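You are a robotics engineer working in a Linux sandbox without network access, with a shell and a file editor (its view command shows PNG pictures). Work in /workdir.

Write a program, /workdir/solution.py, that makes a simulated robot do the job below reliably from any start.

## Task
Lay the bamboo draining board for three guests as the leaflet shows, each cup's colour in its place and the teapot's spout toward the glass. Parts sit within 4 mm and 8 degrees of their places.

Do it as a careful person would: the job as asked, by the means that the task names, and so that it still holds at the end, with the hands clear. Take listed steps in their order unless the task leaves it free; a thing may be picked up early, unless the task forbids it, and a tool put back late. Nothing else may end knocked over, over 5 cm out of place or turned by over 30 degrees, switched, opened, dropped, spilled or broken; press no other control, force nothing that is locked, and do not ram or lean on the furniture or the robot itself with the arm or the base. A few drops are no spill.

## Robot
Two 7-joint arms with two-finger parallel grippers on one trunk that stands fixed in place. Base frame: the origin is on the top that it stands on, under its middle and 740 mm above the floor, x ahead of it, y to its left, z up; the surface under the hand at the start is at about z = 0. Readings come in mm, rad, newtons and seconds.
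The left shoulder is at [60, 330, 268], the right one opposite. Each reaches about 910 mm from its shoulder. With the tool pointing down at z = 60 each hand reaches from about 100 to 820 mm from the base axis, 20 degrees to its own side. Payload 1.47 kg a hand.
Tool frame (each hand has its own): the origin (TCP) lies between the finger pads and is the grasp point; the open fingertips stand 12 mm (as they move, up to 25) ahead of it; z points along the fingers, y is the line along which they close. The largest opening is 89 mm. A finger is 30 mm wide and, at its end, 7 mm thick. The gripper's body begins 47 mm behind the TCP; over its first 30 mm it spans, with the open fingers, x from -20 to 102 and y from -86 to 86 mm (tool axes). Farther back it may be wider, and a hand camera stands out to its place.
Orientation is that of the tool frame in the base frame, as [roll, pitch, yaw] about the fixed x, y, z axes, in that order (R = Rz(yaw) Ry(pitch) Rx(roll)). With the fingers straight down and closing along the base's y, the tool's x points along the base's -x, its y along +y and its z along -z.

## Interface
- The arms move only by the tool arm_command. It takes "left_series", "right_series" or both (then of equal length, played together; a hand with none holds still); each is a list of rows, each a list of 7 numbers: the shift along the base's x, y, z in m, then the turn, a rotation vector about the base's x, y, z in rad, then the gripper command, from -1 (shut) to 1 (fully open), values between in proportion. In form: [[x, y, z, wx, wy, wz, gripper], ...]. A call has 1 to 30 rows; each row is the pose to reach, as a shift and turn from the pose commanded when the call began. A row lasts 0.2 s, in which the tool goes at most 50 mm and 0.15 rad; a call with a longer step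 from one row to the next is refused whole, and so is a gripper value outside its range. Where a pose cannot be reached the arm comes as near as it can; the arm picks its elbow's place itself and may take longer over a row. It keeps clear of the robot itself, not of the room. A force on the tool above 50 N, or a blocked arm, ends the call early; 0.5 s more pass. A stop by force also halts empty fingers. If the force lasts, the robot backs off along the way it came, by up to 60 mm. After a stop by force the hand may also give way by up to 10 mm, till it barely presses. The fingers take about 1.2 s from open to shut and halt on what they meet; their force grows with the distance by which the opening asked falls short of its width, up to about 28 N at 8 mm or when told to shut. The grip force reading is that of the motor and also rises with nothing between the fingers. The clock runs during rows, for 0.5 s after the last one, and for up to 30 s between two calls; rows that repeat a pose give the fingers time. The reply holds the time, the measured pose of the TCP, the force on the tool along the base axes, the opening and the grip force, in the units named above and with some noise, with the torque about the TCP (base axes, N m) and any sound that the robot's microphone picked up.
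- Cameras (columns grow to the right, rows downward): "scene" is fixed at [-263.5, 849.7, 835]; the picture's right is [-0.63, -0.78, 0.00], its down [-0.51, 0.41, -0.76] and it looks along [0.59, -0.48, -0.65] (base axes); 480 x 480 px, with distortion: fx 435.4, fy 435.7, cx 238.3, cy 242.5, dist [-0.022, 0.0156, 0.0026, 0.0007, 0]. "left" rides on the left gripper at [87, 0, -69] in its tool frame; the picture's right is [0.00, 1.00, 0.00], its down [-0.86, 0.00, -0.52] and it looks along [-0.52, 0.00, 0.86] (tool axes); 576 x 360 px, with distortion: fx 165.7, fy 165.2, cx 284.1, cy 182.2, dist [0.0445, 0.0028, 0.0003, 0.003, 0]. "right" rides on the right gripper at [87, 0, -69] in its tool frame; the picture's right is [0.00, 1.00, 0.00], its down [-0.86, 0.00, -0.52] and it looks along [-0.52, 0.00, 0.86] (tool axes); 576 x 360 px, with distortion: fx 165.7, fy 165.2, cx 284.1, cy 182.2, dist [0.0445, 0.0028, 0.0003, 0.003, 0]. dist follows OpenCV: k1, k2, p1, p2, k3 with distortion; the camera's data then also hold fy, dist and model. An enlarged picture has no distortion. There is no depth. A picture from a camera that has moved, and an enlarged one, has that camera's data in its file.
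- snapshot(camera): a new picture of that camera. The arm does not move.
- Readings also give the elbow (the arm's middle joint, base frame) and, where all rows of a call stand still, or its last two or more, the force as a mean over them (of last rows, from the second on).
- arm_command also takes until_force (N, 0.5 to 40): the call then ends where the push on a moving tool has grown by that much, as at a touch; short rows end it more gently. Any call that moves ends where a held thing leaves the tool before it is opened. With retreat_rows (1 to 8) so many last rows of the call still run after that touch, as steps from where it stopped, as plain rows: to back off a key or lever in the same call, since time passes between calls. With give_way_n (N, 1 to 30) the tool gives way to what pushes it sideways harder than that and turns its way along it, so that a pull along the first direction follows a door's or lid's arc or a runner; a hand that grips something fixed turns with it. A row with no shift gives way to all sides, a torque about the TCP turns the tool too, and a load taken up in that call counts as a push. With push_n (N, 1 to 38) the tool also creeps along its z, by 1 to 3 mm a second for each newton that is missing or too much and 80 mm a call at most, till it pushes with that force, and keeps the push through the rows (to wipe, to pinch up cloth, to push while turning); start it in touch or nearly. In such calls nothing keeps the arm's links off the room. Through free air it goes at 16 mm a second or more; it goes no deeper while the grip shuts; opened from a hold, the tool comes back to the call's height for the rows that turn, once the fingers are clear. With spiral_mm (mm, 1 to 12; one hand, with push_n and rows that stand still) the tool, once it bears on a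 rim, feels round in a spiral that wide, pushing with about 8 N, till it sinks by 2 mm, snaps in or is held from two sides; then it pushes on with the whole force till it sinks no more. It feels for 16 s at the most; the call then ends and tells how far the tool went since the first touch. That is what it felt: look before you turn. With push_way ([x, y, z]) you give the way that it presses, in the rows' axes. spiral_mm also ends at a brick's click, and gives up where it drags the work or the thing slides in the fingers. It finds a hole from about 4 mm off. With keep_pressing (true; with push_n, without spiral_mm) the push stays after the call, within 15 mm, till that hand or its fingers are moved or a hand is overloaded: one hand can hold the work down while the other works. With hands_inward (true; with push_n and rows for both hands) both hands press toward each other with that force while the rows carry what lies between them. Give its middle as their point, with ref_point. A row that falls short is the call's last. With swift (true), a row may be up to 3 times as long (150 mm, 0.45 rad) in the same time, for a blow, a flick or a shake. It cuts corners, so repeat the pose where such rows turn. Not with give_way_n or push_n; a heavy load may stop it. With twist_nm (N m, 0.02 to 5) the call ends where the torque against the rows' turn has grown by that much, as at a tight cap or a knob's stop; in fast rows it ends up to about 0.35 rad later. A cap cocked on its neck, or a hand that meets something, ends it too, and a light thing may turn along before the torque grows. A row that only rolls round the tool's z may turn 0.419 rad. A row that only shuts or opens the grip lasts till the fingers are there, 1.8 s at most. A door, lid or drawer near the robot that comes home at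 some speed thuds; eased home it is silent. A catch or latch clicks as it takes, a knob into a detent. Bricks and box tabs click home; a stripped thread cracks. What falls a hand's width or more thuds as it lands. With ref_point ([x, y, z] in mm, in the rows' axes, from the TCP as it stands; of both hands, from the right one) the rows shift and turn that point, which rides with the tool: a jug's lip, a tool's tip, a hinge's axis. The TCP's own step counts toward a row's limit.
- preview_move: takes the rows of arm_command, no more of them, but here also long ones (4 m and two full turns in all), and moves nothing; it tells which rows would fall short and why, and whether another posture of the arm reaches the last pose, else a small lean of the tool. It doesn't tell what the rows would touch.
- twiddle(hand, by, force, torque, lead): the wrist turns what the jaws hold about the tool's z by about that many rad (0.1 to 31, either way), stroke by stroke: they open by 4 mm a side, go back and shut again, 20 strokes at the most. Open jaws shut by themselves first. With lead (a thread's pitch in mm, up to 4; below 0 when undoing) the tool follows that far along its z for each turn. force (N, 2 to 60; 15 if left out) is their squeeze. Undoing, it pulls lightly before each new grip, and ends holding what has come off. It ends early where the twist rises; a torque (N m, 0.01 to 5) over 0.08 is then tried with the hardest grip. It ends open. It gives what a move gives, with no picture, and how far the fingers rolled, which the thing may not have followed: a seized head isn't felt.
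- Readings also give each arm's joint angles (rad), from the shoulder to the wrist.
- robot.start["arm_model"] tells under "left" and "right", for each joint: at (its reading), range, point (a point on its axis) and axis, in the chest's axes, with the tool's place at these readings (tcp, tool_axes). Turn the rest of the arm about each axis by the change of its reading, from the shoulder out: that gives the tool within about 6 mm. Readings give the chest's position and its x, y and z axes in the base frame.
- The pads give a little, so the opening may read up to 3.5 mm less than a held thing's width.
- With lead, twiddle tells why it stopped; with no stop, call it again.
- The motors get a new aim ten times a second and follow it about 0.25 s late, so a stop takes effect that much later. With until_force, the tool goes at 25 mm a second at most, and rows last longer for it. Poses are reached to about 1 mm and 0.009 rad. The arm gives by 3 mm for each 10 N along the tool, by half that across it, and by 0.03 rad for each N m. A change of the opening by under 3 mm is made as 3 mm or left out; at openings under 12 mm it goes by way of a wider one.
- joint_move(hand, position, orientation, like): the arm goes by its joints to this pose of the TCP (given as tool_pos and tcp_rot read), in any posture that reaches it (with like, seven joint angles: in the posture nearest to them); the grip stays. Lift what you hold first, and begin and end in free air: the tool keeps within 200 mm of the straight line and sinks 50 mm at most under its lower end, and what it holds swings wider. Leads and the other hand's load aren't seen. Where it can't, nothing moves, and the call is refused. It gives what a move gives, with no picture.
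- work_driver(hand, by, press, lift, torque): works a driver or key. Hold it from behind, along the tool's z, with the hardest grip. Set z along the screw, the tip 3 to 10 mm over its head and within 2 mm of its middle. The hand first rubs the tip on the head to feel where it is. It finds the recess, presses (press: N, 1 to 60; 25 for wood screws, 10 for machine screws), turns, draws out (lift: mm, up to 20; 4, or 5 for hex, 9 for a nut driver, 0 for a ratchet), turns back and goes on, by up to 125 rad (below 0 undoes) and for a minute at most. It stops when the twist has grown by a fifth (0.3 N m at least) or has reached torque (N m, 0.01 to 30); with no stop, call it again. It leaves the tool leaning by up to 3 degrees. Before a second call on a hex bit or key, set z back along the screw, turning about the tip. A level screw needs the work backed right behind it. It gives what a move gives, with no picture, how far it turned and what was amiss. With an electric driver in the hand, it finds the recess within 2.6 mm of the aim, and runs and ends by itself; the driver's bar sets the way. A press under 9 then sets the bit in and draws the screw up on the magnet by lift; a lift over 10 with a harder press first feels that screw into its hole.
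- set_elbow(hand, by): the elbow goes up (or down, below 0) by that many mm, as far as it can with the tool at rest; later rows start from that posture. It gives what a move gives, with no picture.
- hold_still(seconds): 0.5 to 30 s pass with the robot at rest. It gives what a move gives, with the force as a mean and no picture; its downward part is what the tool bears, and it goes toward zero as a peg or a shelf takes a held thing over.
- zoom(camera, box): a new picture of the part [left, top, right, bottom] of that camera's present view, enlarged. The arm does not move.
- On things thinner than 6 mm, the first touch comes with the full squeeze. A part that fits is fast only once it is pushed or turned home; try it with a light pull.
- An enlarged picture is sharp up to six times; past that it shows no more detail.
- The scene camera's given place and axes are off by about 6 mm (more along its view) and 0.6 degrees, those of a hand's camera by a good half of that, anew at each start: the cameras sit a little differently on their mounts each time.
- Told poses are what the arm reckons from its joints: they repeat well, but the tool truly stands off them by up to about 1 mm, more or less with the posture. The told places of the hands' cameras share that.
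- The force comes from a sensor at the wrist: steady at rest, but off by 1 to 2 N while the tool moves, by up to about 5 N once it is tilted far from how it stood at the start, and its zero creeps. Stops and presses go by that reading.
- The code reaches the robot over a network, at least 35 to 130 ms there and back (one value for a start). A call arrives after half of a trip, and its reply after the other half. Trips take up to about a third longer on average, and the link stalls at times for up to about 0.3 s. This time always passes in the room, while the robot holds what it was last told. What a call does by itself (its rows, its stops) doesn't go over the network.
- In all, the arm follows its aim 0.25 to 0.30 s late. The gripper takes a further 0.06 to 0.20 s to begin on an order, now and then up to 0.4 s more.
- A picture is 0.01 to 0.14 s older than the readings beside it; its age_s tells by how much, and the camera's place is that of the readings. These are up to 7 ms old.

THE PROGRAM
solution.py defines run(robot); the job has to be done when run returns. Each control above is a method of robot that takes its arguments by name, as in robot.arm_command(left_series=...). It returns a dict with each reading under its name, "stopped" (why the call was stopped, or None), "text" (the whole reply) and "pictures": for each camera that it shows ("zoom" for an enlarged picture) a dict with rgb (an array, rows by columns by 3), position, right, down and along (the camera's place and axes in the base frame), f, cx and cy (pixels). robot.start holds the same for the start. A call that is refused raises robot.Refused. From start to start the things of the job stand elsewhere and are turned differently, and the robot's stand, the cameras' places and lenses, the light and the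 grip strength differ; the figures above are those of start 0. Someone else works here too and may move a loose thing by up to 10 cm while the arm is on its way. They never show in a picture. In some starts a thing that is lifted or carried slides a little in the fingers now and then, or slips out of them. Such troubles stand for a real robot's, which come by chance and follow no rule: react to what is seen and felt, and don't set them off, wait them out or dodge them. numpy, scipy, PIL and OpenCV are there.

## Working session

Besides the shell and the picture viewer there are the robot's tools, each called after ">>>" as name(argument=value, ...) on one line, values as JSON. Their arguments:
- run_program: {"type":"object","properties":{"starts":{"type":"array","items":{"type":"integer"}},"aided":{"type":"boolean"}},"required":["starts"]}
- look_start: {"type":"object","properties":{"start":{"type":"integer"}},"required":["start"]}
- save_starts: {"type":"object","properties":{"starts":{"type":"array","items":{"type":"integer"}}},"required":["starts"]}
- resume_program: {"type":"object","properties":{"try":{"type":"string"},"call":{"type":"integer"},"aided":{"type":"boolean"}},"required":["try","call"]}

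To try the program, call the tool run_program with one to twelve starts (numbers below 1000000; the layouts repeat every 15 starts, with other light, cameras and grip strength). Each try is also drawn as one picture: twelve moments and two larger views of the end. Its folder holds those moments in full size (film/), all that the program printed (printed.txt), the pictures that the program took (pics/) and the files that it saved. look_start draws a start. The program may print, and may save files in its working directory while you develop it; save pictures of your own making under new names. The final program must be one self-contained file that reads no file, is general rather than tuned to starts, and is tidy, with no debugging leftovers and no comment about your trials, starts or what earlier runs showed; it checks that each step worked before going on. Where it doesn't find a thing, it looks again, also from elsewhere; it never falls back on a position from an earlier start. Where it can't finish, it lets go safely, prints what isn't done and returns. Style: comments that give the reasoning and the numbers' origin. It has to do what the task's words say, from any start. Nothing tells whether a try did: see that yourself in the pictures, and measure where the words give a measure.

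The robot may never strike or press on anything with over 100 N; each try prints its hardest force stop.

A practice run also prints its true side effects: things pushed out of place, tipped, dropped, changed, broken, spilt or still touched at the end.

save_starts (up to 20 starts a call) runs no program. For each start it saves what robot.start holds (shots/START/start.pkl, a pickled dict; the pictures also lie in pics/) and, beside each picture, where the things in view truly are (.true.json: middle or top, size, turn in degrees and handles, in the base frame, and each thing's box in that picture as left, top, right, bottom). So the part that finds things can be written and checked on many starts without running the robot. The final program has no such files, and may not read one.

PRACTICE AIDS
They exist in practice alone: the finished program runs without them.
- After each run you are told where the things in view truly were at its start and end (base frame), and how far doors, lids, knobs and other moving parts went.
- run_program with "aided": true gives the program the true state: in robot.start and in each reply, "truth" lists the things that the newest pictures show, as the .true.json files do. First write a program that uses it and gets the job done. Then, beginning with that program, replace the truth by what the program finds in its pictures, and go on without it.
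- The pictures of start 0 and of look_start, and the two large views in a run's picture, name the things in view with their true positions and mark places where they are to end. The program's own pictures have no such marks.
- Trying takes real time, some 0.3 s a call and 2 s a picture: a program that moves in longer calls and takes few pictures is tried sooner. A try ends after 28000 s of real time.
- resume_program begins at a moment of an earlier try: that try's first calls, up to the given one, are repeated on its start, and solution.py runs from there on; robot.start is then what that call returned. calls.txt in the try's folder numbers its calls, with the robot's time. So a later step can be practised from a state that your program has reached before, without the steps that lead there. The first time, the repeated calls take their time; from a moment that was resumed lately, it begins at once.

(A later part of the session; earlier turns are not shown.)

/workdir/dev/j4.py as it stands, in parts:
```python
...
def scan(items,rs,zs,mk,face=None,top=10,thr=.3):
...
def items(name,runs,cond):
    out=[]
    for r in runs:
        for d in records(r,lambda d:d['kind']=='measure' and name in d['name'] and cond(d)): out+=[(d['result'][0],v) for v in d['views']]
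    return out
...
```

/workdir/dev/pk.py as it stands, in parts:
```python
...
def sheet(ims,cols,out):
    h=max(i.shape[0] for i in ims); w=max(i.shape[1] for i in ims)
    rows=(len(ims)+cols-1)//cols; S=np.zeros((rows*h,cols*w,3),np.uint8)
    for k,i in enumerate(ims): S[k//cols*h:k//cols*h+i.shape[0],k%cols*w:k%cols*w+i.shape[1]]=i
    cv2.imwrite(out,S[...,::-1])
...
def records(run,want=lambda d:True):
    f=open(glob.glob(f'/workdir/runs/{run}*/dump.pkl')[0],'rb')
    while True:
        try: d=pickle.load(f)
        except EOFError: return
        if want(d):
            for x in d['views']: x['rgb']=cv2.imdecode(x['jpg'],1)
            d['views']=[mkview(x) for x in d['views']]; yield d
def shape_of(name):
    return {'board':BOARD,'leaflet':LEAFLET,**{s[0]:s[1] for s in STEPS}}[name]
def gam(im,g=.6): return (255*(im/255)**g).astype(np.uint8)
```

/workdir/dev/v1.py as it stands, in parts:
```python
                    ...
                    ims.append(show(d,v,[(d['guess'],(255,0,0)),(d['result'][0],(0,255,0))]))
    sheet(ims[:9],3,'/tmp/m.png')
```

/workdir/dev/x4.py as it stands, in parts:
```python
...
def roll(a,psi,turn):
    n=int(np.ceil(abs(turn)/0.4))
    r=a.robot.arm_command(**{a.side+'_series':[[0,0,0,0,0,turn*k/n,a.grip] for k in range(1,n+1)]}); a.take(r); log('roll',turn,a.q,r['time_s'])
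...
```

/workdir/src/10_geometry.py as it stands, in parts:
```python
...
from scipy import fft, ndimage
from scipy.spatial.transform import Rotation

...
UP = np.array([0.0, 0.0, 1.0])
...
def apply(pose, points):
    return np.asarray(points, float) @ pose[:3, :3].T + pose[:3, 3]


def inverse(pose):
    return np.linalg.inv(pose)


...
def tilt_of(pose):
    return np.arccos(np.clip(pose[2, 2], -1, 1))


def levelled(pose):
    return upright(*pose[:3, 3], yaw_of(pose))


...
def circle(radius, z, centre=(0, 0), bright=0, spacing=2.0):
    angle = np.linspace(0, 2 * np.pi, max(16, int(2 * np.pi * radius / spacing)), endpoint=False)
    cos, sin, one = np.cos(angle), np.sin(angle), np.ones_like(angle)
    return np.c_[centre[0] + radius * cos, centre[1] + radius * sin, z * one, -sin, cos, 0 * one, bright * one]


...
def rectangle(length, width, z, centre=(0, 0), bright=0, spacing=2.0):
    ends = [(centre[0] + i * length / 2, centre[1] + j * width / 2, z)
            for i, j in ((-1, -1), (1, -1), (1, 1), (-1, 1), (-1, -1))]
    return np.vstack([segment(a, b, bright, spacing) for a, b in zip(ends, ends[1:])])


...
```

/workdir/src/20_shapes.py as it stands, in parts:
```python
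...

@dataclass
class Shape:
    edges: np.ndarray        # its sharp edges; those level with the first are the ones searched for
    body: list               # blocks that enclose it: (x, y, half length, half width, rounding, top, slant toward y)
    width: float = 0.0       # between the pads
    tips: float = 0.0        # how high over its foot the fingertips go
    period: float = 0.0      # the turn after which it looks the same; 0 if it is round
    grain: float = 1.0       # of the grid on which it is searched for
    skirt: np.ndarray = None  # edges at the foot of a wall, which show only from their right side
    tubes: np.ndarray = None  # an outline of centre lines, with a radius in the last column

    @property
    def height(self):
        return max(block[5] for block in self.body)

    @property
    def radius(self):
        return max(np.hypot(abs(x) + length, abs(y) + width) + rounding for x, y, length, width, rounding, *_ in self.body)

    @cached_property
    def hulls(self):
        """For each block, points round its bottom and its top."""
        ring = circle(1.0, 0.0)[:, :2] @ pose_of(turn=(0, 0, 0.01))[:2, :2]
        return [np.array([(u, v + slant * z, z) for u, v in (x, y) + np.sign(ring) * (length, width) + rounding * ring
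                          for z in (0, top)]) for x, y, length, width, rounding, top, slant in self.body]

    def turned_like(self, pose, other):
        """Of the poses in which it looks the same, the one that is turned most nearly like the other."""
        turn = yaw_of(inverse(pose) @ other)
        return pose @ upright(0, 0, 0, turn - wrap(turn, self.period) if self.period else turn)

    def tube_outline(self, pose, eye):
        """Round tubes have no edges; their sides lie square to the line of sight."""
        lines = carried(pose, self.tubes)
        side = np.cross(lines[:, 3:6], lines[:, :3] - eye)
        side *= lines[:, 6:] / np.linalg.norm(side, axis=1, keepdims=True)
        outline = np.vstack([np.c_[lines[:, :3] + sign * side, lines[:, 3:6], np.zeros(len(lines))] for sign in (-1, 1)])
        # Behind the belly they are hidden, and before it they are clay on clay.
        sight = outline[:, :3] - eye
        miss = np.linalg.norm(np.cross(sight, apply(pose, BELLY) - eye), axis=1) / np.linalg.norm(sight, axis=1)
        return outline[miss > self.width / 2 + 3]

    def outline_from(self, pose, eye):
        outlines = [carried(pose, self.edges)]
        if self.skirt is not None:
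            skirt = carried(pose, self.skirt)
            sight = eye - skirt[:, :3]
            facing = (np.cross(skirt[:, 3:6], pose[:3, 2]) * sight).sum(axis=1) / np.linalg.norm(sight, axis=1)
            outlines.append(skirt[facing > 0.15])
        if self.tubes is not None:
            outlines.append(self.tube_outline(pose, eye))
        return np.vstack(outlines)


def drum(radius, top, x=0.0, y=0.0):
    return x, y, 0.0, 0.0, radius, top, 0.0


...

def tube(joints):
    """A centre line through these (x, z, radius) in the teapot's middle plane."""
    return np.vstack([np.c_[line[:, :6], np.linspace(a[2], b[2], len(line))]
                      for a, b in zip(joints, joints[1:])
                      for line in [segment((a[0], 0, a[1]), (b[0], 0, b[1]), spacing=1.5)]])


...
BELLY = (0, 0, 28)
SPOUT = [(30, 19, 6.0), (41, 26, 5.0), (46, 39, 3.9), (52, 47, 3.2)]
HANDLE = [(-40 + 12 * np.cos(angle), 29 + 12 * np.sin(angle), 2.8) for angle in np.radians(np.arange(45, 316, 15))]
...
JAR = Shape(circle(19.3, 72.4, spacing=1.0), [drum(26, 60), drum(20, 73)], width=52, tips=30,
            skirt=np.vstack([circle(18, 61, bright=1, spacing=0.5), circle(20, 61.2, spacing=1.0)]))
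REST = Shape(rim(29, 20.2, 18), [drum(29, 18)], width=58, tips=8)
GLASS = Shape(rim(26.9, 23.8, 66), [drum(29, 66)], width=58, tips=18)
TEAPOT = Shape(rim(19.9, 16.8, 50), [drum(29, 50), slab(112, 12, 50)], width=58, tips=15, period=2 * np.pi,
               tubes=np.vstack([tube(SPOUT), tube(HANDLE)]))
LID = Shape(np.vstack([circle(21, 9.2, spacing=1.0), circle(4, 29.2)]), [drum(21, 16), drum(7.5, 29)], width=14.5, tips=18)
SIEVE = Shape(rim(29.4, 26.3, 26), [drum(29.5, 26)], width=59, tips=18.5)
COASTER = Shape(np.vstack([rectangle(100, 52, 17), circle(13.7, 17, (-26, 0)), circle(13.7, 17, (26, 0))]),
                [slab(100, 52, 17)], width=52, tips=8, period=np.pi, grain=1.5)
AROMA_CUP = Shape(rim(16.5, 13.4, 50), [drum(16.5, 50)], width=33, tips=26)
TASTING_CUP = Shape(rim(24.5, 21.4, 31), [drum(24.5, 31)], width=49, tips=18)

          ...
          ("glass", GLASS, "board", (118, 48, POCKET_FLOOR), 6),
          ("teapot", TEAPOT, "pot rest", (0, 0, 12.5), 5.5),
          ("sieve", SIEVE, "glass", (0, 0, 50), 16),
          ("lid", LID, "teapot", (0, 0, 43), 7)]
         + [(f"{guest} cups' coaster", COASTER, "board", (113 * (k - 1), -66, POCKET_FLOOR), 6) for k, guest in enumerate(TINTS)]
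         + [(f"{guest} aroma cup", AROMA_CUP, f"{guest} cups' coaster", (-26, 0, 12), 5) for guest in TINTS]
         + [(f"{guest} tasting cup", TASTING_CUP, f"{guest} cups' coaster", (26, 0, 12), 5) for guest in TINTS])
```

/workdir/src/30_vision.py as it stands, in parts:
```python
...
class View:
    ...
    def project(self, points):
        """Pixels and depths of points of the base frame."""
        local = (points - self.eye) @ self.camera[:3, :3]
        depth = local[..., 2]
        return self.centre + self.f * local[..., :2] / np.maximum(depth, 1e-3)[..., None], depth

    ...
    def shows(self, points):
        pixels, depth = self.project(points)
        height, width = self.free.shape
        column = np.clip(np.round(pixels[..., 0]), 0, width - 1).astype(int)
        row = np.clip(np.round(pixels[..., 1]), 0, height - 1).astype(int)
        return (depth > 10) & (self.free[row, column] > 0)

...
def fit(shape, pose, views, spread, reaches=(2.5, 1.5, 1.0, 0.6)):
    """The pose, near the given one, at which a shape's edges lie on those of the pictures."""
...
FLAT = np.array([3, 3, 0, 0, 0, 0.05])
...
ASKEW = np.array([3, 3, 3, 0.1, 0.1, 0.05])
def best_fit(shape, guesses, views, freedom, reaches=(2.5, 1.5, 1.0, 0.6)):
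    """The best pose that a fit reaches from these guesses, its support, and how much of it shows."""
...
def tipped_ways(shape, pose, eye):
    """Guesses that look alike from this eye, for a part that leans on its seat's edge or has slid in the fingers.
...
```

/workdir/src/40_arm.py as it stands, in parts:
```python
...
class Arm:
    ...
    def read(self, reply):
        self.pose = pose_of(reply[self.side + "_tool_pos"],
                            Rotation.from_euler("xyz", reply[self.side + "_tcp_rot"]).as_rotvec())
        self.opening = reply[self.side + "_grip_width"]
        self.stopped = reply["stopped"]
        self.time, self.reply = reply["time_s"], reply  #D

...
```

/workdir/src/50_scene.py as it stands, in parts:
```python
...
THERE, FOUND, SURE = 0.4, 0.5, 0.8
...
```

```bash
cd /workdir && python3 - <<'E'
import re
p='src/20_shapes.py'; s=open(p).read()
s=s.replace('''    tubes: np.ndarray = None  # an outline of centre lines, with a radius in the last column
''','''    tubes: np.ndarray = None  # an outline of centre lines, with a radius in the last column
    profile: list = None     # (radius, z) up the outside of a round part
''')
s=s.replace('''    def turned_like(self, pose, other):''','''    @cached_property
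    def skin(self):
        return np.vstack([circle(radius, z)[:, :3] for radius, z in self.profile])

    def silhouette(self, pose, eye):
        """The outline of a round part's body against what lies behind it."""
        sight = apply(pose, self.skin) - eye
        distance = np.linalg.norm(sight.mean(axis=0))
        axes = Rotation.align_vectors([UP], [sight.mean(axis=0)])[0].as_matrix()
        flat = distance * (sight @ axes[:2].T) / (sight @ axes[2])[:, None]
        ring = cv2.convexHull(flat.astype(np.float32), returnPoints=False)[:, 0]
        ring = np.r_[ring, ring[0]]
        way = np.r_[0, np.cumsum(np.linalg.norm(np.diff(flat[ring], axis=0), axis=1))]
        points = np.array([np.interp(np.arange(0, way[-1], 1.5), way, column) for column in sight[ring].T]).T
        rays = points / np.linalg.norm(points, axis=1, keepdims=True)
        along = np.roll(rays, -1, axis=0) - np.roll(rays, 1, axis=0)
        return np.c_[eye + points, along / np.linalg.norm(along, axis=1, keepdims=True), np.zeros(len(points))]

    def turned_like(self, pose, other):''')
s=s.replace('''        if self.tubes is not None:
            outlines.append(self.tube_outline(pose, eye))
''','''        if self.tubes is not None:
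            outlines.append(self.tube_outline(pose, eye))
        if self.profile and SIL[0]:
            outlines.append(self.silhouette(pose, eye))
''')
s=s.replace('@dataclass\nclass Shape','SIL=[0]\n@dataclass\nclass Shape')
s=s.replace('''circle(20, 61.2, spacing=1.0)]))''','''circle(20, 61.2, spacing=1.0)]),
            profile=[(22.4, 0), (23.4, 10), (25.8, 34), (25.4, 46), (20.6, 58), (19.3, 72.4)])''')
s=s.replace('''[drum(29, 18)], width=58, tips=8)''','''[drum(29, 18)], width=58, tips=8, profile=[(29, 0), (29, 18)])''')
s=s.replace('''[drum(29, 66)], width=58, tips=18)''','''[drum(29, 66)], width=58, tips=18,
              profile=[(20.3, 0), (22.4, 2), (25.2, 6), (26.6, 10), (28, 18), (28.9, 27), (28, 46), (26.9, 66)])''')
s=s.replace('''tubes=np.vstack([tube(SPOUT), tube(HANDLE)]))''','''tubes=np.vstack([tube(SPOUT), tube(HANDLE)]),
               profile=[(19, 0), (24.2, 10), (28.8, 22), (29, 30), (25.8, 42), (23.4, 46), (19.9, 50)])''')
s=s.replace("circle(21, 9.2, spacing=1.0)","circle(21, 8.8, spacing=1.0)")
s=s.replace('''width=59, tips=18.5)''','''width=59, tips=18.5,
              profile=[(13.5, 0), (20.2, 10), (27.4, 22), (29.4, 26)])''')
s=s.replace("rectangle(100, 52, 17), circle(13.7, 17, (-26, 0)), circle(13.7, 17, (26, 0))","rectangle(99.3, 51.3, 17), circle(13.6, 17, (-26, 0)), circle(13.6, 17, (26, 0))")
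s=s.replace('''width=33, tips=26)''','''width=33, tips=26,
                  profile=[(12, 0), (14, 6), (15.4, 14), (16.2, 22), (16.5, 50)])''')
s=s.replace('''width=49, tips=18)''','''width=49, tips=18,
                    profile=[(12.5, 0), (18.2, 10), (23, 26), (24.5, 31)])''')
s=s.replace("(0, 0, 12.5), 5.5)","(0, 0, 13), 5)").replace('(0, 0, 50), 16)','(0, 0, 50.2), 16)').replace("(0, 0, 43), 7)","(0, 0, 42.6), 7)").replace("26, 0, 12), 5)","26, 0, 12.1), 5)")
open(p,'w').write(s)
E
cat > dev/h1.py <<'E'
import sys; sys.path.insert(0,'/workdir/dev')
from pk import *
import collections
RUNS=['012_start26','013_start16','013_start33','013_start40','013_start58']
def terr(d,pose):
    sh=shape_of(d['name']); c=apply(pose,(0,0,sh.height/2)); key=d['name'].split()[-1]
    T=[t for t in d['truth'] or [] if key in t['name']]
    if not T: return None
    t=min(T,key=lambda t:np.linalg.norm(c-t['centre'])); return np.r_[c-t['centre'],np.degrees(tilt_of(pose))-t.get('tilt',0)]
if __name__=='__main__':
  R=collections.defaultdict(list)
  for r in RUNS:
    for d in records(r,lambda d:d['kind']=='measure' and d['held'] and d['result'][1]>.4):
        sh=shape_of(d['name'])
        if not sh.profile: continue
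        row=[]
        for k in (0,1):
            SIL[0]=k; p,s,n=best_fit(sh,[d['guess']],d['views'],ASKEW)
            if s<SURE:
                o=best_fit(sh,tipped_ways(sh,d['guess'],d['views'][0].eye),d['views'],ASKEW)
                if o[1]>s+.08: p,s,n=o
            e=terr(d,p)
            if e is None: break
            row+=[*e,s]
        else: R[' '.join(d['name'].split()[-2:]) if 'cup' in d['name'] else d['name']].append(row)
  for k,v in R.items():
    v=np.array(v); print(k,len(v))
    for o in (0,5): print('   xy rms %.2f max %.1f  z mean %.2f sd %.2f  tilt rms %.2f max %.1f sup %.2f min %.2f'%(np.sqrt((v[:,o:o+2]**2).sum(1).mean()),np.hypot(v[:,o],v[:,o+1]).max(),v[:,o+2].mean(),v[:,o+2].std(),np.sqrt((v[:,o+3]**2).mean()),abs(v[:,o+3]).max(),v[:,o+4].mean(),v[:,o+4].min()))
E
time python3 dev/h1.py
```

```text
Traceback (most recent call last):
  File "/workdir/dev/h1.py", line 13, in <module>
    for d in records(r,lambda d:d['kind']=='measure' and d['held'] and d['result'][1]>.4):
             ~~~~~~~^^^^^^^^^^^^^^^^^^^^^^^^^^^^^^^^^^^^^^^^^^^^^^^^^^^^^^^^^^^^^^^^^^^^^
  File "/workdir/dev/pk.py", line 34, in records
    f=open(glob.glob(f'/workdir/runs/{run}*/dump.pkl')[0],'rb')
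           ~~~~~~~~~~~~~~~~~~~~~~~~~~~~~~~~~~~~~~~~~~~^^^
IndexError: list index out of range

real	0m1.056s
user	0m0.858s
sys	0m0.083s
```

```bash
cd /workdir && sed -i "s/'012_start26',//" dev/h1.py && time python3 dev/h1.py
```

```text
leaf jar 17
   xy rms 1.25 max 2.4  z mean -0.16 sd 0.43  tilt rms 0.70 max 1.2 sup 0.66 min 0.55
   xy rms 1.16 max 2.4  z mean -0.18 sd 0.41  tilt rms 0.60 max 1.1 sup 0.62 min 0.54
pot rest 16
   xy rms 1.32 max 2.0  z mean 0.27 sd 0.36  tilt rms 0.30 max 0.6 sup 0.76 min 0.61
   xy rms 1.25 max 2.1  z mean -0.16 sd 0.42  tilt rms 0.36 max 0.8 sup 0.67 min 0.59
glass 16
   xy rms 2.52 max 4.7  z mean 0.37 sd 0.71  tilt rms 0.72 max 1.4 sup 0.85 min 0.72
   xy rms 0.67 max 1.3  z mean 0.07 sd 0.64  tilt rms 0.52 max 1.5 sup 0.84 min 0.49
teapot 12
   xy rms 1.69 max 2.1  z mean 0.22 sd 0.29  tilt rms 0.39 max 0.5 sup 0.70 min 0.60
   xy rms 1.72 max 2.2  z mean 0.22 sd 0.29  tilt rms 0.37 max 0.5 sup 0.64 min 0.59
sieve 14
   xy rms 0.65 max 1.4  z mean 0.18 sd 0.22  tilt rms 0.36 max 0.6 sup 0.82 min 0.77
   xy rms 0.65 max 1.4  z mean 0.17 sd 0.21  tilt rms 0.36 max 0.6 sup 0.79 min 0.72
aroma cup 32
   xy rms 1.00 max 1.8  z mean 0.19 sd 0.28  tilt rms 0.40 max 0.7 sup 0.83 min 0.75
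   xy rms 1.04 max 1.7  z mean -0.26 sd 0.29  tilt rms 0.46 max 0.9 sup 0.79 min 0.71
tasting cup 28
   xy rms 0.47 max 0.8  z mean -0.22 sd 0.39  tilt rms 0.27 max 0.6 sup 0.84 min 0.64
   xy rms 0.50 max 0.9  z mean -0.28 sd 0.41  tilt rms 0.24 max 0.5 sup 0.75 min 0.54
real	1m35.677s
user	1m32.797s
sys	0m0.790s
```

```bash
cd /workdir && cat > dev/h2.py <<'E'
import sys; sys.path.insert(0,'/workdir/dev')
from h1 import *
for r in RUNS:
    for d in records(r,lambda d:d['kind']=='measure' and d['name']=='glass' and d['result'][1]>.4):
        sh=GLASS; row=[]
        for k in (0,1):
            SIL[0]=k; p,s,n=best_fit(sh,[d['guess']],d['views'],d['freedom'])
            row+=[terr(d,p).round(1).tolist() if terr(d,p) is not None else None,round(s,2),round(n,2)]
        print(r[-2:],d['n'],int(d['held']),len(d['views']),round(p[2,3]),*row)
E
python3 dev/h2.py
```

```text
16 32 0 1 0 [-0.2, 0.7, 0.0, 0.0] 0.95 1.0 [-0.2, 0.7, 0.0, 0.0] 0.94 1.0
16 33 0 1 0 [-0.2, 0.8, 0.1, 0.0] 0.94 1.0 [-0.2, 0.8, 0.1, 0.0] 0.93 1.0
16 34 0 1 0 [-0.2, 0.6, 0.1, 0.0] 0.96 0.46 [-0.4, 0.6, 0.0, 0.0] 0.9 0.55
16 35 1 1 1 [-0.3, 1.2, -0.1, 0.2] 0.94 0.31 [-0.3, 1.3, 0.6, 0.7] 0.96 0.29
16 36 1 1 20 [-0.5, 0.9, -0.8, 0.9] 0.94 0.33 [-0.1, 0.4, 0.3, 0.5] 0.92 0.29
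33 33 0 1 0 [-0.5, 0.1, 0.0, 0.0] 0.95 0.94 [-0.5, 0.1, 0.0, 0.0] 0.94 0.92
33 34 0 1 0 [-0.5, -0.0, 0.4, 0.0] 0.98 0.93 [-0.6, -0.0, 0.3, 0.0] 0.94 0.91
33 35 0 1 0 [0.0, 0.1, 0.2, 0.0] 0.91 0.93 [-0.1, 0.2, 0.2, 0.0] 0.87 0.89
33 36 1 1 0 [2.7, 1.0, 1.4, 1.1] 0.85 0.53 [-0.5, -0.3, 0.0, 0.2] 0.92 0.55
33 37 1 1 20 [2.8, 1.4, 1.2, 1.1] 0.86 0.59 [-0.4, 0.1, -0.2, 0.1] 0.95 0.59
33 38 1 1 93 [0.5, 0.3, 0.1, 0.2] 0.87 0.73 [-0.1, -0.5, -0.2, 0.2] 0.79 0.64
33 41 1 1 40 [-0.0, -0.1, -0.2, 0.1] 0.93 0.74 [-0.2, -0.4, -0.3, 0.0] 0.89 0.63
33 44 0 1 29 [0.0, 0.1, 0.1, 0.4] 0.84 1.0 [-0.1, -0.1, -0.0, 0.3] 0.84 1.0
33 69 0 1 29 [0.2, 0.0, 0.5, 0.4] 0.72 0.58 [0.2, 0.0, 0.5, 0.4] 0.75 0.61
40 33 0 1 0 [0.7, 0.2, -0.0, 0.0] 0.93 1.0 [0.7, 0.2, 0.0, 0.0] 0.87 1.0
40 34 0 1 0 [0.8, 0.2, -0.0, 0.0] 0.84 1.0 [0.8, 0.3, -0.1, 0.0] 0.75 1.0
40 35 0 1 0 [0.9, -0.2, -0.2, 0.0] 0.86 1.0 [0.5, -0.1, -0.2, 0.0] 0.77 1.0
40 36 1 1 0 [0.7, -0.4, 0.0, 0.3] 0.86 0.85 [0.2, -0.3, 0.0, 0.4] 0.83 0.72
40 37 1 1 20 [-0.3, -0.0, 0.1, 0.3] 0.86 0.86 [-0.6, 0.0, 0.1, 0.4] 0.82 0.73
40 38 1 1 93 [3.4, 2.5, -0.1, -0.8] 0.76 0.8 [0.4, -0.8, -0.9, -0.1] 0.74 0.74
40 41 1 1 39 [3.4, 3.2, 0.5, -0.8] 0.81 0.79 [0.3, -0.0, -0.3, -0.5] 0.82 0.73
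40 43 1 1 40 [3.2, 3.5, 0.4, 0.2] 0.72 0.77 [-0.2, -0.3, -0.4, -0.5] 0.67 0.73
40 46 0 1 32 [6.7, 4.1, 4.7, 3.0] 0.48 1.0 [4.9, 5.9, 3.0, 2.7] 0.32 1.0
40 72 0 9 30 [-0.1, -0.4, 0.8, 0.1] 0.6 4.18 [0.1, -0.2, 0.8, 0.5] 0.66 4.54
40 81 0 1 30 [0.2, 0.0, 0.5, 0.1] 0.69 0.61 [0.3, 0.0, 0.5, 0.1] 0.72 0.63
58 29 0 1 0 [-0.4, -0.2, 0.0, 0.0] 0.94 1.0 [-0.4, -0.2, 0.0, 0.0] 0.89 1.0
58 30 0 1 0 [-0.2, -0.2, 0.3, 0.0] 0.98 1.0 [-0.2, -0.1, 0.3, 0.0] 0.92 1.0
58 31 0 1 0 [0.0, -0.4, -0.0, 0.0] 0.86 0.61 [-0.1, -0.3, -0.0, 0.0] 0.86 0.66
58 32 1 1 0 [1.3, -0.8, 0.0, 0.3] 0.88 0.38 [0.4, -0.5, -0.1, 0.2] 0.88 0.35
58 33 1 1 20 [-0.4, -0.4, -0.4, 0.2] 0.78 0.38 [-0.6, -0.3, -0.4, 0.2] 0.8 0.36
58 34 1 1 95 [0.7, 2.4, 1.7, 2.3] 0.56 0.38 [0.7, 0.3, 2.1, 1.5] 0.49 0.33
58 37 1 1 38 [1.0, 2.0, 1.5, -0.9] 0.91 0.37 [0.4, -0.8, 0.3, -0.1] 0.91 0.41
58 39 1 1 39 [1.1, 2.3, 1.7, 0.8] 0.92 0.34 [0.8, -0.3, 0.5, 0.6] 0.91 0.38
58 42 0 1 30 [-0.6, 2.3, 4.3, 1.4] 0.58 1.0 [0.3, -0.6, 0.8, 0.4] 0.81 1.0
58 65 0 1 30 [0.2, -0.5, 0.9, 0.3] 0.71 0.62 [0.2, -0.6, 0.9, 0.3] 0.75 0.65
58 69 0 1 30 [0.3, -0.7, 1.1, 0.3] 0.94 0.06 [0.3, -0.8, 1.1, 0.3] 0.83 0.23
```

```bash
cd /workdir && grep -h " lid moved" runs/013*/log.txt | sed 's/measure //; s/, / /g; s/   */ /g' | cut -c1-130; cat > dev/h3.py <<'E'
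import sys; sys.path.insert(0,'/workdir/dev')
from h1 import *
ims=[]
for r in RUNS:
    for d in records(r,lambda d:d['kind']=='measure' and d['name']=='lid' and not d['held'] and d['guess'][2,3]>50):
        for v in d['views']:
            p=d['result'][0]; c,z=v.project(apply(p,(0,0,10))[None]); h=int(45*v.f/z[0]); x,y=c[0].astype(int)
            if v.shows(apply(p,(0,0,10))[None])[0] and len(ims)<18:
                im=cv2.getRectSubPix(gam(v.rgb,.7),(2*h,2*h),(float(x),float(y))); im=cv2.resize(im,(250,250),interpolation=cv2.INTER_CUBIC)
                cv2.putText(im,f"{r[-2:]}:{d['n']} {d['result'][1]:.2f}",(5,18),0,.6,(255,255,0),1); ims.append(im)
sheet(ims,6,'/tmp/m.png')
E
python3 dev/h3.py
```

```text
 188.6 19 lid moved [1.03 0.67 -0.0] tilt 0.0 yaw 0.0 sup 0.97 seen 0.18 err [-0.6 1.3 -0.5] ttilt 0
 319.3 77 lid moved [0.51 -0.69 -0.0] tilt 0.0 yaw 0.0 sup 0.95 seen 1.0 err [0.1 0.1 -0.5] ttilt 0
 322.2 78 lid moved [0.01 0.14 -0.35] tilt 0.0 yaw 0.0 sup 0.87 seen 0.99 err [0.1 0.2 -0.8] ttilt 0
 323.9 79 lid moved [0.45 -0.44 -0.23] tilt 0.0 yaw 0.0 sup 0.74 seen 0.67 err [0.6 -0.2 -1.1] ttilt 0
 325.4 80 lid moved [0.41 -0.98 -0.18] tilt 0.24 yaw 0.0 sup 0.77 seen 0.71 err [0.1 -0.2 -1.3] ttilt 0
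 326.8 81 lid moved [-0.14 0.38 -0.03] tilt 0.23 yaw -0.0 sup 0.75 seen 0.7 err [0.6 -0.2 -0.4] ttilt 0
 330.8 82 lid moved [0.07 0.24 0.04] tilt 5.11 yaw -0.22 sup 0.64 seen 0.71 err [0.5 -1.2 -0.2] ttilt 1
 334.4 87 lid moved [-1.39 1.27 0.95] tilt 6.96 yaw 0.35 sup 0.65 seen 0.67 err [0.7 -0.8 -0.2] ttilt 4
 338.6 90 lid moved [-0.01 -0.14 -0.07] tilt 1.88 yaw 0.02 sup 0.66 seen 0.68 err [1.3 -0.3 0.5] ttilt 11
 344.5 94 lid moved [-1.5 0.85 -0.72] tilt 0.06 yaw 0.0 sup 0.79 seen 0.87 err [0.5 -0.2 -0.8] ttilt 0
 641.7 229 lid moved [-0.14 -1.86 0.41] tilt 2.02 yaw 0.01 sup 0.48 seen 8.31 err [0.7 0.4 -0.1] ttilt 0
 169.7 18 lid moved [-0.26 -0.47 -0.0] tilt 0.0 yaw 0.0 sup 0.95 seen 1.0 err [0.3 -1.8 -0.5] ttilt 0
 433.1 88 lid moved [-0.27 -0.25 -0.0] tilt 0.0 yaw 0.0 sup 0.93 seen 1.0 err [0.3 -1.5 -0.5] ttilt 0
 436.1 89 lid moved [-0.47 0.03 -0.34] tilt 0.0 yaw 0.0 sup 0.85 seen 0.95 err [-0.1 -1.5 -0.8] ttilt 0
 437.8 90 lid moved [0.23 -0.28 0.3] tilt 0.0 yaw 0.0 sup 0.76 seen 0.66 err [0.1 -1.8 -0.5] ttilt 0
 439.3 91 lid moved [0.13 -0.92 0.28] tilt 0.92 yaw -0.01 sup 0.79 seen 0.68 err [0.4 -1.6 -0.3] ttilt 0
 440.9 92 lid moved [-0.29 0.28 -0.4] tilt 0.68 yaw 0.0 sup 0.74 seen 0.68 err [1.1 -0.7 -0.4] ttilt 0
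 446.7 93 lid moved [0.95 1.07 -0.67] tilt 4.11 yaw -0.04 sup 0.65 seen 0.69 err [0.9 -0.6 -0.1] ttilt 1
 451.7 97 lid moved [-1.66 0.91 0.36] tilt 5.25 yaw -0.25 sup 0.66 seen 0.67 err [0.2 -1.2 -0.1] ttilt 5
 457.4 101 lid moved [-0.83 0.54 -3.7] tilt 0.2 yaw 0.0 sup 0.74 seen 0.9 err [-0.2 -0.8 -1.2] ttilt 0
 248.5 43 lid moved [-0.66 0.32 -0.0] tilt 0.0 yaw 0.0 sup 0.9 seen 1.0 err [-0.4 -1.5 -0.5] ttilt 0
 329.7 72 lid moved [-0.65 0.4 -0.0] tilt 0.0 yaw 0.0 sup 0.84 seen 1.0 err [-0.4 -1.4 -0.5] ttilt 0
 332.7 73 lid moved [-0.4 -0.08 -0.7] tilt 0.0 yaw 0.0 sup 0.75 seen 0.95 err [-0.8 -1.5 -1.2] ttilt 0
 334.4 74 lid moved [0.04 0.13 0.04] tilt 0.0 yaw 0.0 sup 0.69 seen 0.67 err [-0.8 -1.4 -1.2] ttilt 0
 335.9 75 lid moved [0.37 -1.03 0.51] tilt 1.31 yaw -0.01 sup 0.7 seen 0.67 err [-0.1 -1.2 -0.6] ttilt 0
 337.3 76 lid moved [0.03 -0.08 -0.09] tilt 0.78 yaw 0.01 sup 0.63 seen 0.67 err [-0.6 -1.2 -0.6] ttilt 0
 342.0 77 lid moved [0.29 0.54 -0.57] tilt 6.52 yaw -0.32 sup 0.61 seen 0.69 err [0.6 -1.1 -0.5] ttilt 1
 345.8 81 lid moved [0.9 -1.57 3.34] tilt 3.36 yaw 0.11 sup 0.55 seen 0.67 err [0.8 -1.8 2.8] ttilt 7
 350.3 84 lid moved [-1.2 0.35 -0.65] tilt 1.95 yaw -0.03 sup 0.58 seen 0.67 err [1.3 -1.9 2.1] ttilt 2
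 355.5 88 lid moved [-1.74 1.16 -3.6] tilt 0.25 yaw -0.0 sup 0.57 seen 0.92 err [-0.7 -0.6 -1.2] ttilt 0
 751.2 230 lid moved [0.4 -2.31 1.22] tilt 1.17 yaw 0.01 sup 0.4 seen 8.33 err [-0.1 -1.4 0.2] ttilt 0
 804.2 243 lid moved [0.49 -0.78 -0.0] tilt 0.0 yaw 0.0 sup -0.03 seen 0.59 err [-174.3 -94.5 -85.5] ttilt 0
 831.8 254 lid moved [1.35 0.08 -0.0] tilt 0.0 yaw 0.0 sup 0.01 seen 0.85 err [-173.4 -93.6 -85.5] ttilt 0
 893.7 260 lid moved [1.0 0.44 0.0] tilt 0.0 yaw 0.0 sup 0.02 seen 0.86 err [-173.9 -93.6 -85.5] ttilt 0
```

View /tmp/m.png

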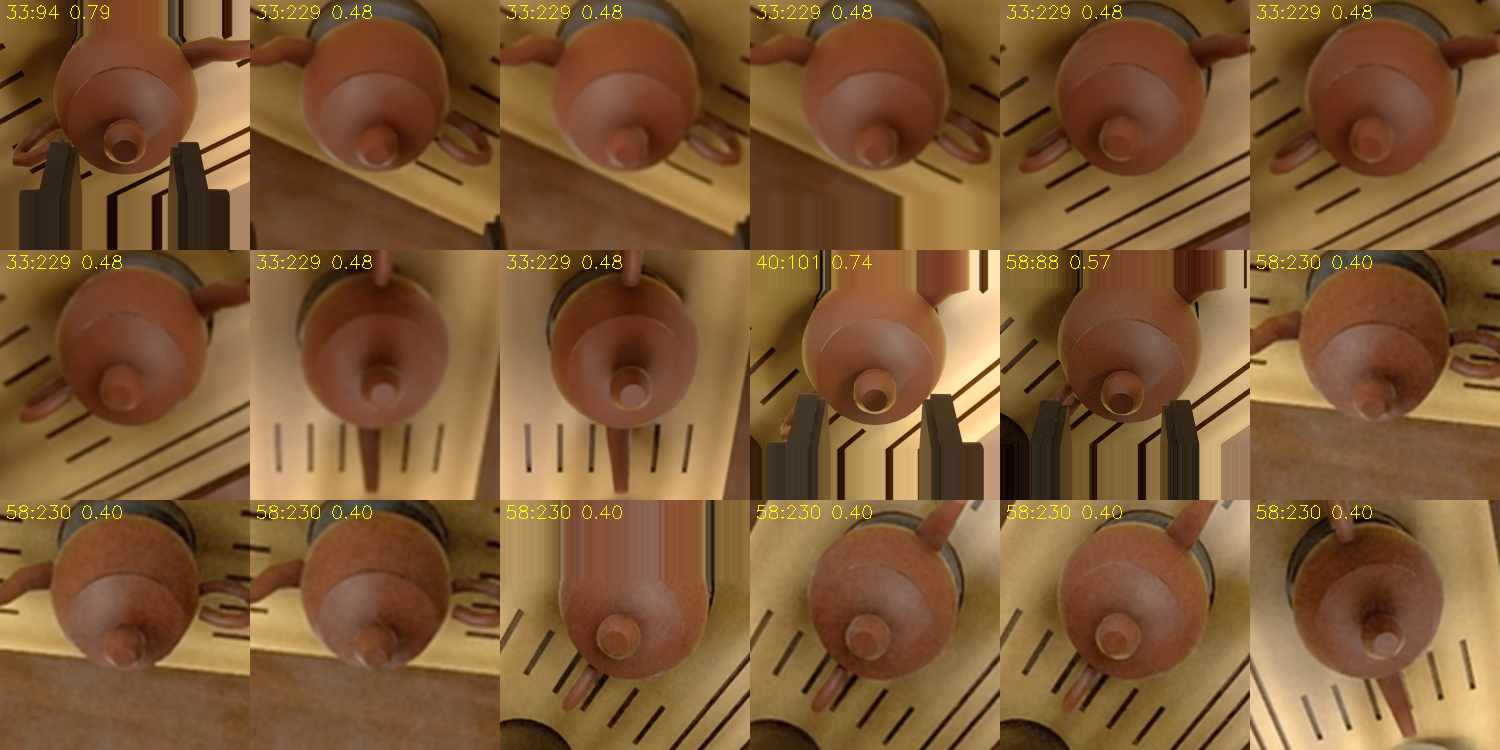

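```bash
cd /workdir && python3 - <<'E'
p='src/20_shapes.py'; s=open(p).read()
s=s.replace('SIL=[0]\n','').replace('''    profile: list = None     # (radius, z) up the outside of a round part
''','''    skin: np.ndarray = None  # points all over a rounded body, where its edges alone would tell too little
''').replace('''    @cached_property
    def skin(self):
        return np.vstack([circle(radius, z)[:, :3] for radius, z in self.profile])

''','').replace("if self.profile and SIL[0]:","if self.skin is not None:")
import re
s=re.sub(r",\s*profile=\[[^\]]*\]\)",")",s)
s=s.replace('''def tube(joints):''','''def turned(profile):
    """Points on a round body whose outside runs through these (radius, z)."""
    return np.vstack([circle(radius, z)[:, :3] for radius, z in profile])


def tube(joints):''')
s=s.replace('''[drum(29, 66)], width=58, tips=18)''','''[drum(29, 66)], width=58, tips=18, skin=turned(GLASS_SIDE))''')
s=s.replace('''SPOUT = [''','''JAR_SIDE = [(22.4, 0), (23.4, 10), (25.8, 34), (25.4, 46), (20.6, 58), (19.3, 72.4)]
GLASS_SIDE = [(20.3, 0), (22.4, 2), (25.2, 6), (26.6, 10), (28, 18), (28.9, 27), (28, 46), (26.9, 66)]
AROMA_CUP_SIDE = [(12, 0), (14, 6), (15.4, 14), (16.2, 22), (16.5, 50)]
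TASTING_CUP_SIDE = [(12.5, 0), (18.2, 10), (23, 26), (24.5, 31)]
SPOUT = [''')
open(p,'w').write(s)
E
cat > dev/h4.py <<'E'
import sys; sys.path.insert(0,'/workdir/dev')
from j4 import *
from h1 import terr
D=[d for r in RUNS for d in records(r,lambda d:d['kind']=='measure' and d['name']=='lid' and d['result'][1]>.39)]
I=[(d['result'][0],v) for d in D for v in d['views'] if not d['held'] and len(d['views'])==1 and d['guess'][2,3]<5 and d['result'][2]>.9]
print(len(I)); 
print('all',scan(I,np.arange(3,9,.25),np.arange(12,32,.5),lambda r,z:circle(r,z,spacing=1)))
print('near',scan(I,np.arange(3,9,.25),np.arange(12,32,.5),lambda r,z:circle(r,z,spacing=1),face=1))
print('far',scan(I,np.arange(3,9,.25),np.arange(12,32,.5),lambda r,z:circle(r,z,spacing=1),face=-1))
ims=[]
for d in D:
    if len(d['views'])==1 and len(ims)<24:
        v=d['views'][0]; p=d['result'][0]; c,z=v.project(apply(p,(0,0,18))[None]); h=int(26*v.f/z[0]); x,y=c[0].astype(int)
        im=cv2.getRectSubPix(gam(v.rgb,.7),(2*h,2*h),(float(x),float(y))); im=cv2.resize(im,(250,250),interpolation=cv2.INTER_CUBIC)
        px=(v.project(LID.outline_from(p,v.eye)[::2,:3])[0]-(x,y)+h)*250/(2*h)
        for q in px: cv2.circle(im,tuple(np.round(q*16).astype(int)),12,(0,255,0),-1,cv2.LINE_AA,4)
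        cv2.putText(im,f"{d['n']} {int(d['held'])}",(5,18),0,.6,(255,255,0),1); ims.append(im)
sheet(ims,6,'/tmp/m.png')
E
python3 dev/h4.py
```

```text
8
all [(29.0, 4.0, 0.77), (24.5, 7.25, 0.51)]
near [(29.5, 4.25, 0.87), (20.5, 7.0, 0.45)]
far [(29.5, 3.75, 0.66), (24.5, 7.25, 0.65)]
```

View /tmp/m.png

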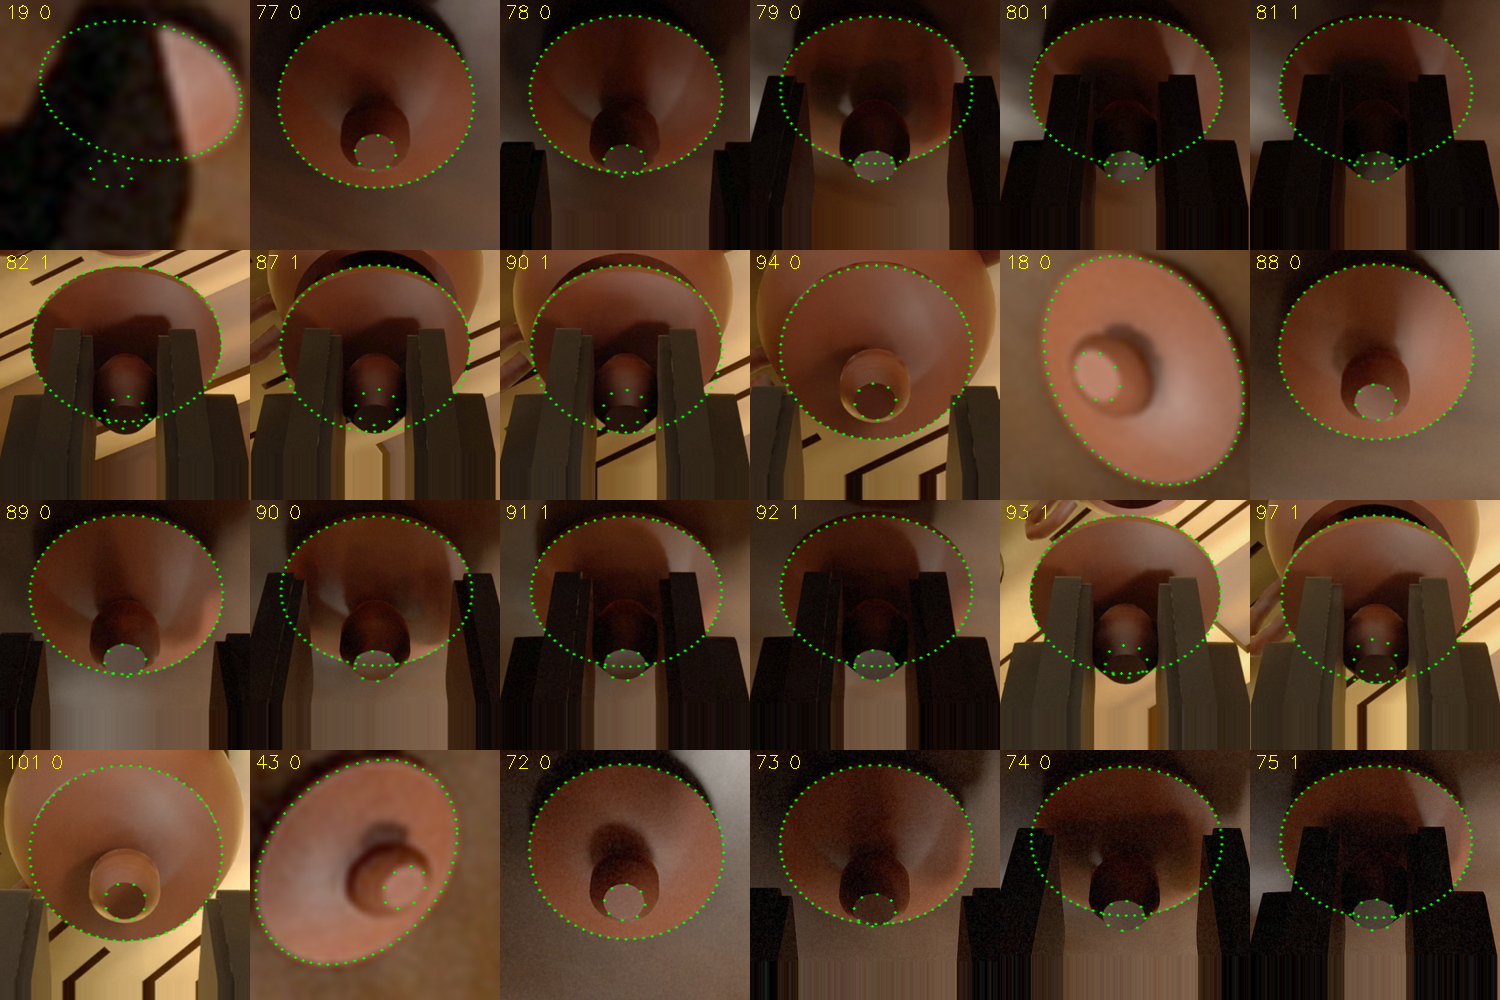

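```bash
cd /workdir && python3 - <<'E'
p='src/20_shapes.py'; s=open(p).read()
a=s.index("    def silhouette"); b=s.index("    def turned_like")
s=s[:a]+'''    def with_silhouette(self, outline, pose, eye):
        """This outline less what the rounded body hides, and that body's own outline against what lies behind it."""
        sight = apply(pose, self.skin) - eye
        middle = sight.mean(axis=0)
        axes = Rotation.align_vectors([UP], [middle])[0].as_matrix()

        def flat(rays):
            return (np.linalg.norm(middle) * (rays @ axes[:2].T) / (rays @ axes[2])[:, None]).astype(np.float32)

        ring = sight[cv2.convexHull(flat(sight), returnPoints=False)[:, 0]]
        ring = np.vstack([ring, ring[0]])
        way = np.r_[0, np.cumsum(np.linalg.norm(np.diff(flat(ring), axis=0), axis=1))]
        points = np.array([np.interp(np.arange(0, way[-1], self.skin_spacing), way, column) for column in ring.T]).T
        rays = points / np.linalg.norm(points, axis=1, keepdims=True)
        along = np.roll(rays, -1, axis=0) - np.roll(rays, 1, axis=0)
        along /= np.linalg.norm(along, axis=1, keepdims=True)
        edges = outline[:, :3] - eye
        hidden = ((edges - middle) @ middle > 0) & Path(flat(ring)).contains(flat(edges))
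        return np.vstack([outline[~hidden], np.c_[eye + points, along, np.zeros(len(points))]])

'''.replace("Path(flat(ring)).contains(flat(edges))","(Delaunay(flat(ring)).find_simplex(flat(edges)) >= 0)").replace("self.skin_spacing","SP[0]")+s[b:]
s=s.replace('''        if self.skin is not None:
            outlines.append(self.silhouette(pose, eye))
        return np.vstack(outlines)''','''        return np.vstack(outlines) if self.skin is None else self.with_silhouette(np.vstack(outlines), pose, eye)''')
s=s.replace('@dataclass\nclass Shape','SP=[1.0]\n@dataclass\nclass Shape')
s=s.replace("circle(4, 29.2)]), [drum(21, 16), drum(7.5, 29)], width=14.5, tips=18)","circle(4, 29.2, spacing=1.0)]), [drum(21, 16), drum(7.5, 29)],\n            width=14.5, tips=18, skin=turned([(5.6, 18), (7, 20.5), (7.25, 24.5), (4, 29.2)]))")
open(p,'w').write(s)
p='src/10_geometry.py'; s=open(p).read()
s=s.replace("from scipy.spatial.transform","from scipy.spatial import Delaunay\nfrom scipy.spatial.transform")
open(p,'w').write(s)
E
cat > dev/h5.py <<'E'
import sys; sys.path.insert(0,'/workdir/dev')
from h1 import *
for r in RUNS:
    for d in records(r,lambda d:d['kind']=='measure' and d['name']=='lid' and d['result'][1]>.39):
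        row=[]
        p,s,n=best_fit(LID,[d['guess']],d['views'],d['freedom'])
        print(r[-2:],d['n'],int(d['held']),len(d['views']),round(p[2,3]),terr(d,d['result'][0]).round(1).tolist(),round(d['result'][1],2),'->',terr(d,p).round(1).tolist(),round(s,2),round(n,2))
E
python3 dev/h5.py
```

```text
16 19 0 1 0 [-0.6, 1.3, -0.5, 0.0] 0.97 -> [-1.0, 1.1, -0.5, 0.0] 0.97 0.15
33 77 0 1 0 [0.1, 0.1, -0.5, 0.0] 0.95 -> [-0.0, -0.0, -0.5, 0.0] 0.86 1.0
33 78 0 1 0 [0.1, 0.2, -0.8, 0.0] 0.87 -> [0.1, 0.2, -0.6, 0.0] 0.76 0.99
33 79 0 1 -1 [0.6, -0.2, -1.1, 0.0] 0.74 -> [0.1, -0.5, -1.6, 0.0] 0.78 0.74
33 80 1 1 -1 [0.1, -0.2, -1.3, 0.2] 0.77 -> [-0.2, -0.3, -1.2, 1.1] 0.75 0.71
33 81 1 1 19 [0.6, -0.2, -0.4, 0.2] 0.75 -> [0.4, -0.3, -0.3, 0.9] 0.76 0.68
33 82 1 1 154 [0.5, -1.2, -0.2, 4.1] 0.64 -> [1.8, -1.9, 1.8, -0.5] 0.68 0.69
33 87 1 1 100 [0.7, -0.8, -0.2, 3.0] 0.65 -> [2.0, -1.4, 1.6, -1.0] 0.6 0.69
33 90 1 1 97 [1.3, -0.3, 0.5, -9.1] 0.66 -> [2.6, -0.8, 3.6, -6.7] 0.59 0.67
33 94 0 1 86 [0.5, -0.2, -0.8, 0.1] 0.79 -> [0.9, -0.5, 0.3, 0.3] 0.73 0.9
33 229 0 9 86 [0.7, 0.4, -0.1, 2.0] 0.48 -> [0.8, 0.2, 0.3, 1.6] 0.44 8.32
40 18 0 1 0 [0.3, -1.8, -0.5, 0.0] 0.95 -> [0.2, -1.7, -0.5, 0.0] 0.87 1.0
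40 88 0 1 0 [0.3, -1.5, -0.5, 0.0] 0.93 -> [0.2, -1.6, -0.5, 0.0] 0.87 1.0
40 89 0 1 0 [-0.1, -1.5, -0.8, 0.0] 0.85 -> [-0.2, -1.5, -0.7, 0.0] 0.76 0.96
40 90 0 1 0 [0.1, -1.8, -0.5, 0.0] 0.76 -> [-0.4, -1.9, -1.0, 0.0] 0.78 0.73
40 91 1 1 0 [0.4, -1.6, -0.3, 0.9] 0.79 -> [0.1, -1.7, -0.7, 0.6] 0.79 0.68
40 92 1 1 20 [1.1, -0.7, -0.4, 0.7] 0.74 -> [0.7, -0.8, -0.6, 0.8] 0.76 0.67
40 93 1 1 154 [0.9, -0.6, -0.1, 3.1] 0.65 -> [2.0, -1.4, 2.0, 0.7] 0.65 0.67
40 97 1 1 101 [0.2, -1.2, -0.1, 0.3] 0.66 -> [1.4, -2.1, 2.1, -0.8] 0.6 0.66
40 101 0 1 84 [-0.2, -0.8, -1.2, 0.2] 0.74 -> [-0.2, -0.7, -1.1, 0.2] 0.75 0.93
58 43 0 1 0 [-0.4, -1.5, -0.5, 0.0] 0.9 -> [-0.3, -1.6, -0.5, 0.0] 0.82 1.0
58 72 0 1 0 [-0.4, -1.4, -0.5, 0.0] 0.84 -> [-0.6, -1.5, -0.5, 0.0] 0.78 1.0
58 73 0 1 -1 [-0.8, -1.5, -1.2, 0.0] 0.75 -> [-0.9, -1.5, -1.1, 0.0] 0.7 0.96
58 74 0 1 -1 [-0.8, -1.4, -1.2, 0.0] 0.69 -> [-1.1, -1.5, -1.4, 0.0] 0.68 0.74
58 75 1 1 -1 [-0.1, -1.2, -0.6, 1.3] 0.7 -> [-0.5, -1.4, -1.1, 0.9] 0.72 0.66
58 76 1 1 20 [-0.6, -1.2, -0.6, 0.8] 0.63 -> [-0.9, -1.4, -0.9, 0.8] 0.67 0.66
58 77 1 1 154 [0.6, -1.1, -0.5, 5.5] 0.61 -> [1.6, -1.9, 1.2, 0.4] 0.6 0.68
58 81 1 1 100 [0.8, -1.8, 2.8, -3.6] 0.55 -> [0.6, -1.8, 2.3, -2.5] 0.55 0.66
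58 84 1 1 93 [1.3, -1.9, 2.1, -0.1] 0.58 -> [0.9, -1.7, 1.5, -1.2] 0.59 0.65
58 88 0 1 84 [-0.7, -0.6, -1.2, 0.3] 0.57 -> [-0.8, -0.5, -1.2, 0.3] 0.59 0.94
58 230 0 9 86 [-0.1, -1.4, 0.2, 1.2] 0.4 -> [-0.1, -1.5, 0.5, 0.9] 0.38 8.46
```

```bash
cd /workdir && cat > dev/h6.py <<'E'
import sys; sys.path.insert(0,'/workdir/dev')
from j4 import *
from h1 import terr
ims=[]; I=[]
for r,n0,n1 in (('013_start33',80,82),('013_start40',91,93),('013_start58',75,77)):
    a,b=[d for d in records(r,lambda d:d['n'] in (n0,n1))]
    g=levelled(a['guess']); g[2,3]=0; p=fit(LID,g,a['views'],FLAT)
    p=b['views'][0].tool@inverse(a['views'][0].tool)@p
    print(terr(b,p)); v=b['views'][0]; I.append((p,v))
    c,z=v.project(apply(p,(0,0,16))[None]); h=int(26*v.f/z[0]); x,y=c[0].astype(int)
    for q_ in (p,fit(LID,p,[v],ASKEW)):
        im=cv2.getRectSubPix(gam(v.rgb,.6),(2*h+1,2*h+1),(float(x),float(y))); im=cv2.resize(im,(500,500),interpolation=cv2.INTER_CUBIC)
        px=(v.project(LID.outline_from(q_,v.eye)[::2,:3])[0]-(x,y)+h+.5)*500/(2*h+1)-.5
        for q in px: cv2.circle(im,tuple(np.round(q*16).astype(int)),16,(0,255,0),-1,cv2.LINE_AA,4)
        ims.append(im)
sheet(ims[::2]+ims[1::2],3,'/tmp/m.png')
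print('near',scan(I,np.arange(19,23,.1),np.arange(4,12,.25),lambda r,z:circle(r,z,spacing=1),face=1,thr=.5))
E
python3 dev/h6.py
```

```text
[-0.49266647 -1.31431634  0.61575682 -0.14056687]
[-0.8814764  -0.98941308  0.81128427 -0.07475693]
[-0.7086672  -0.72635529  0.40797738 -0.36974646]
near []
```

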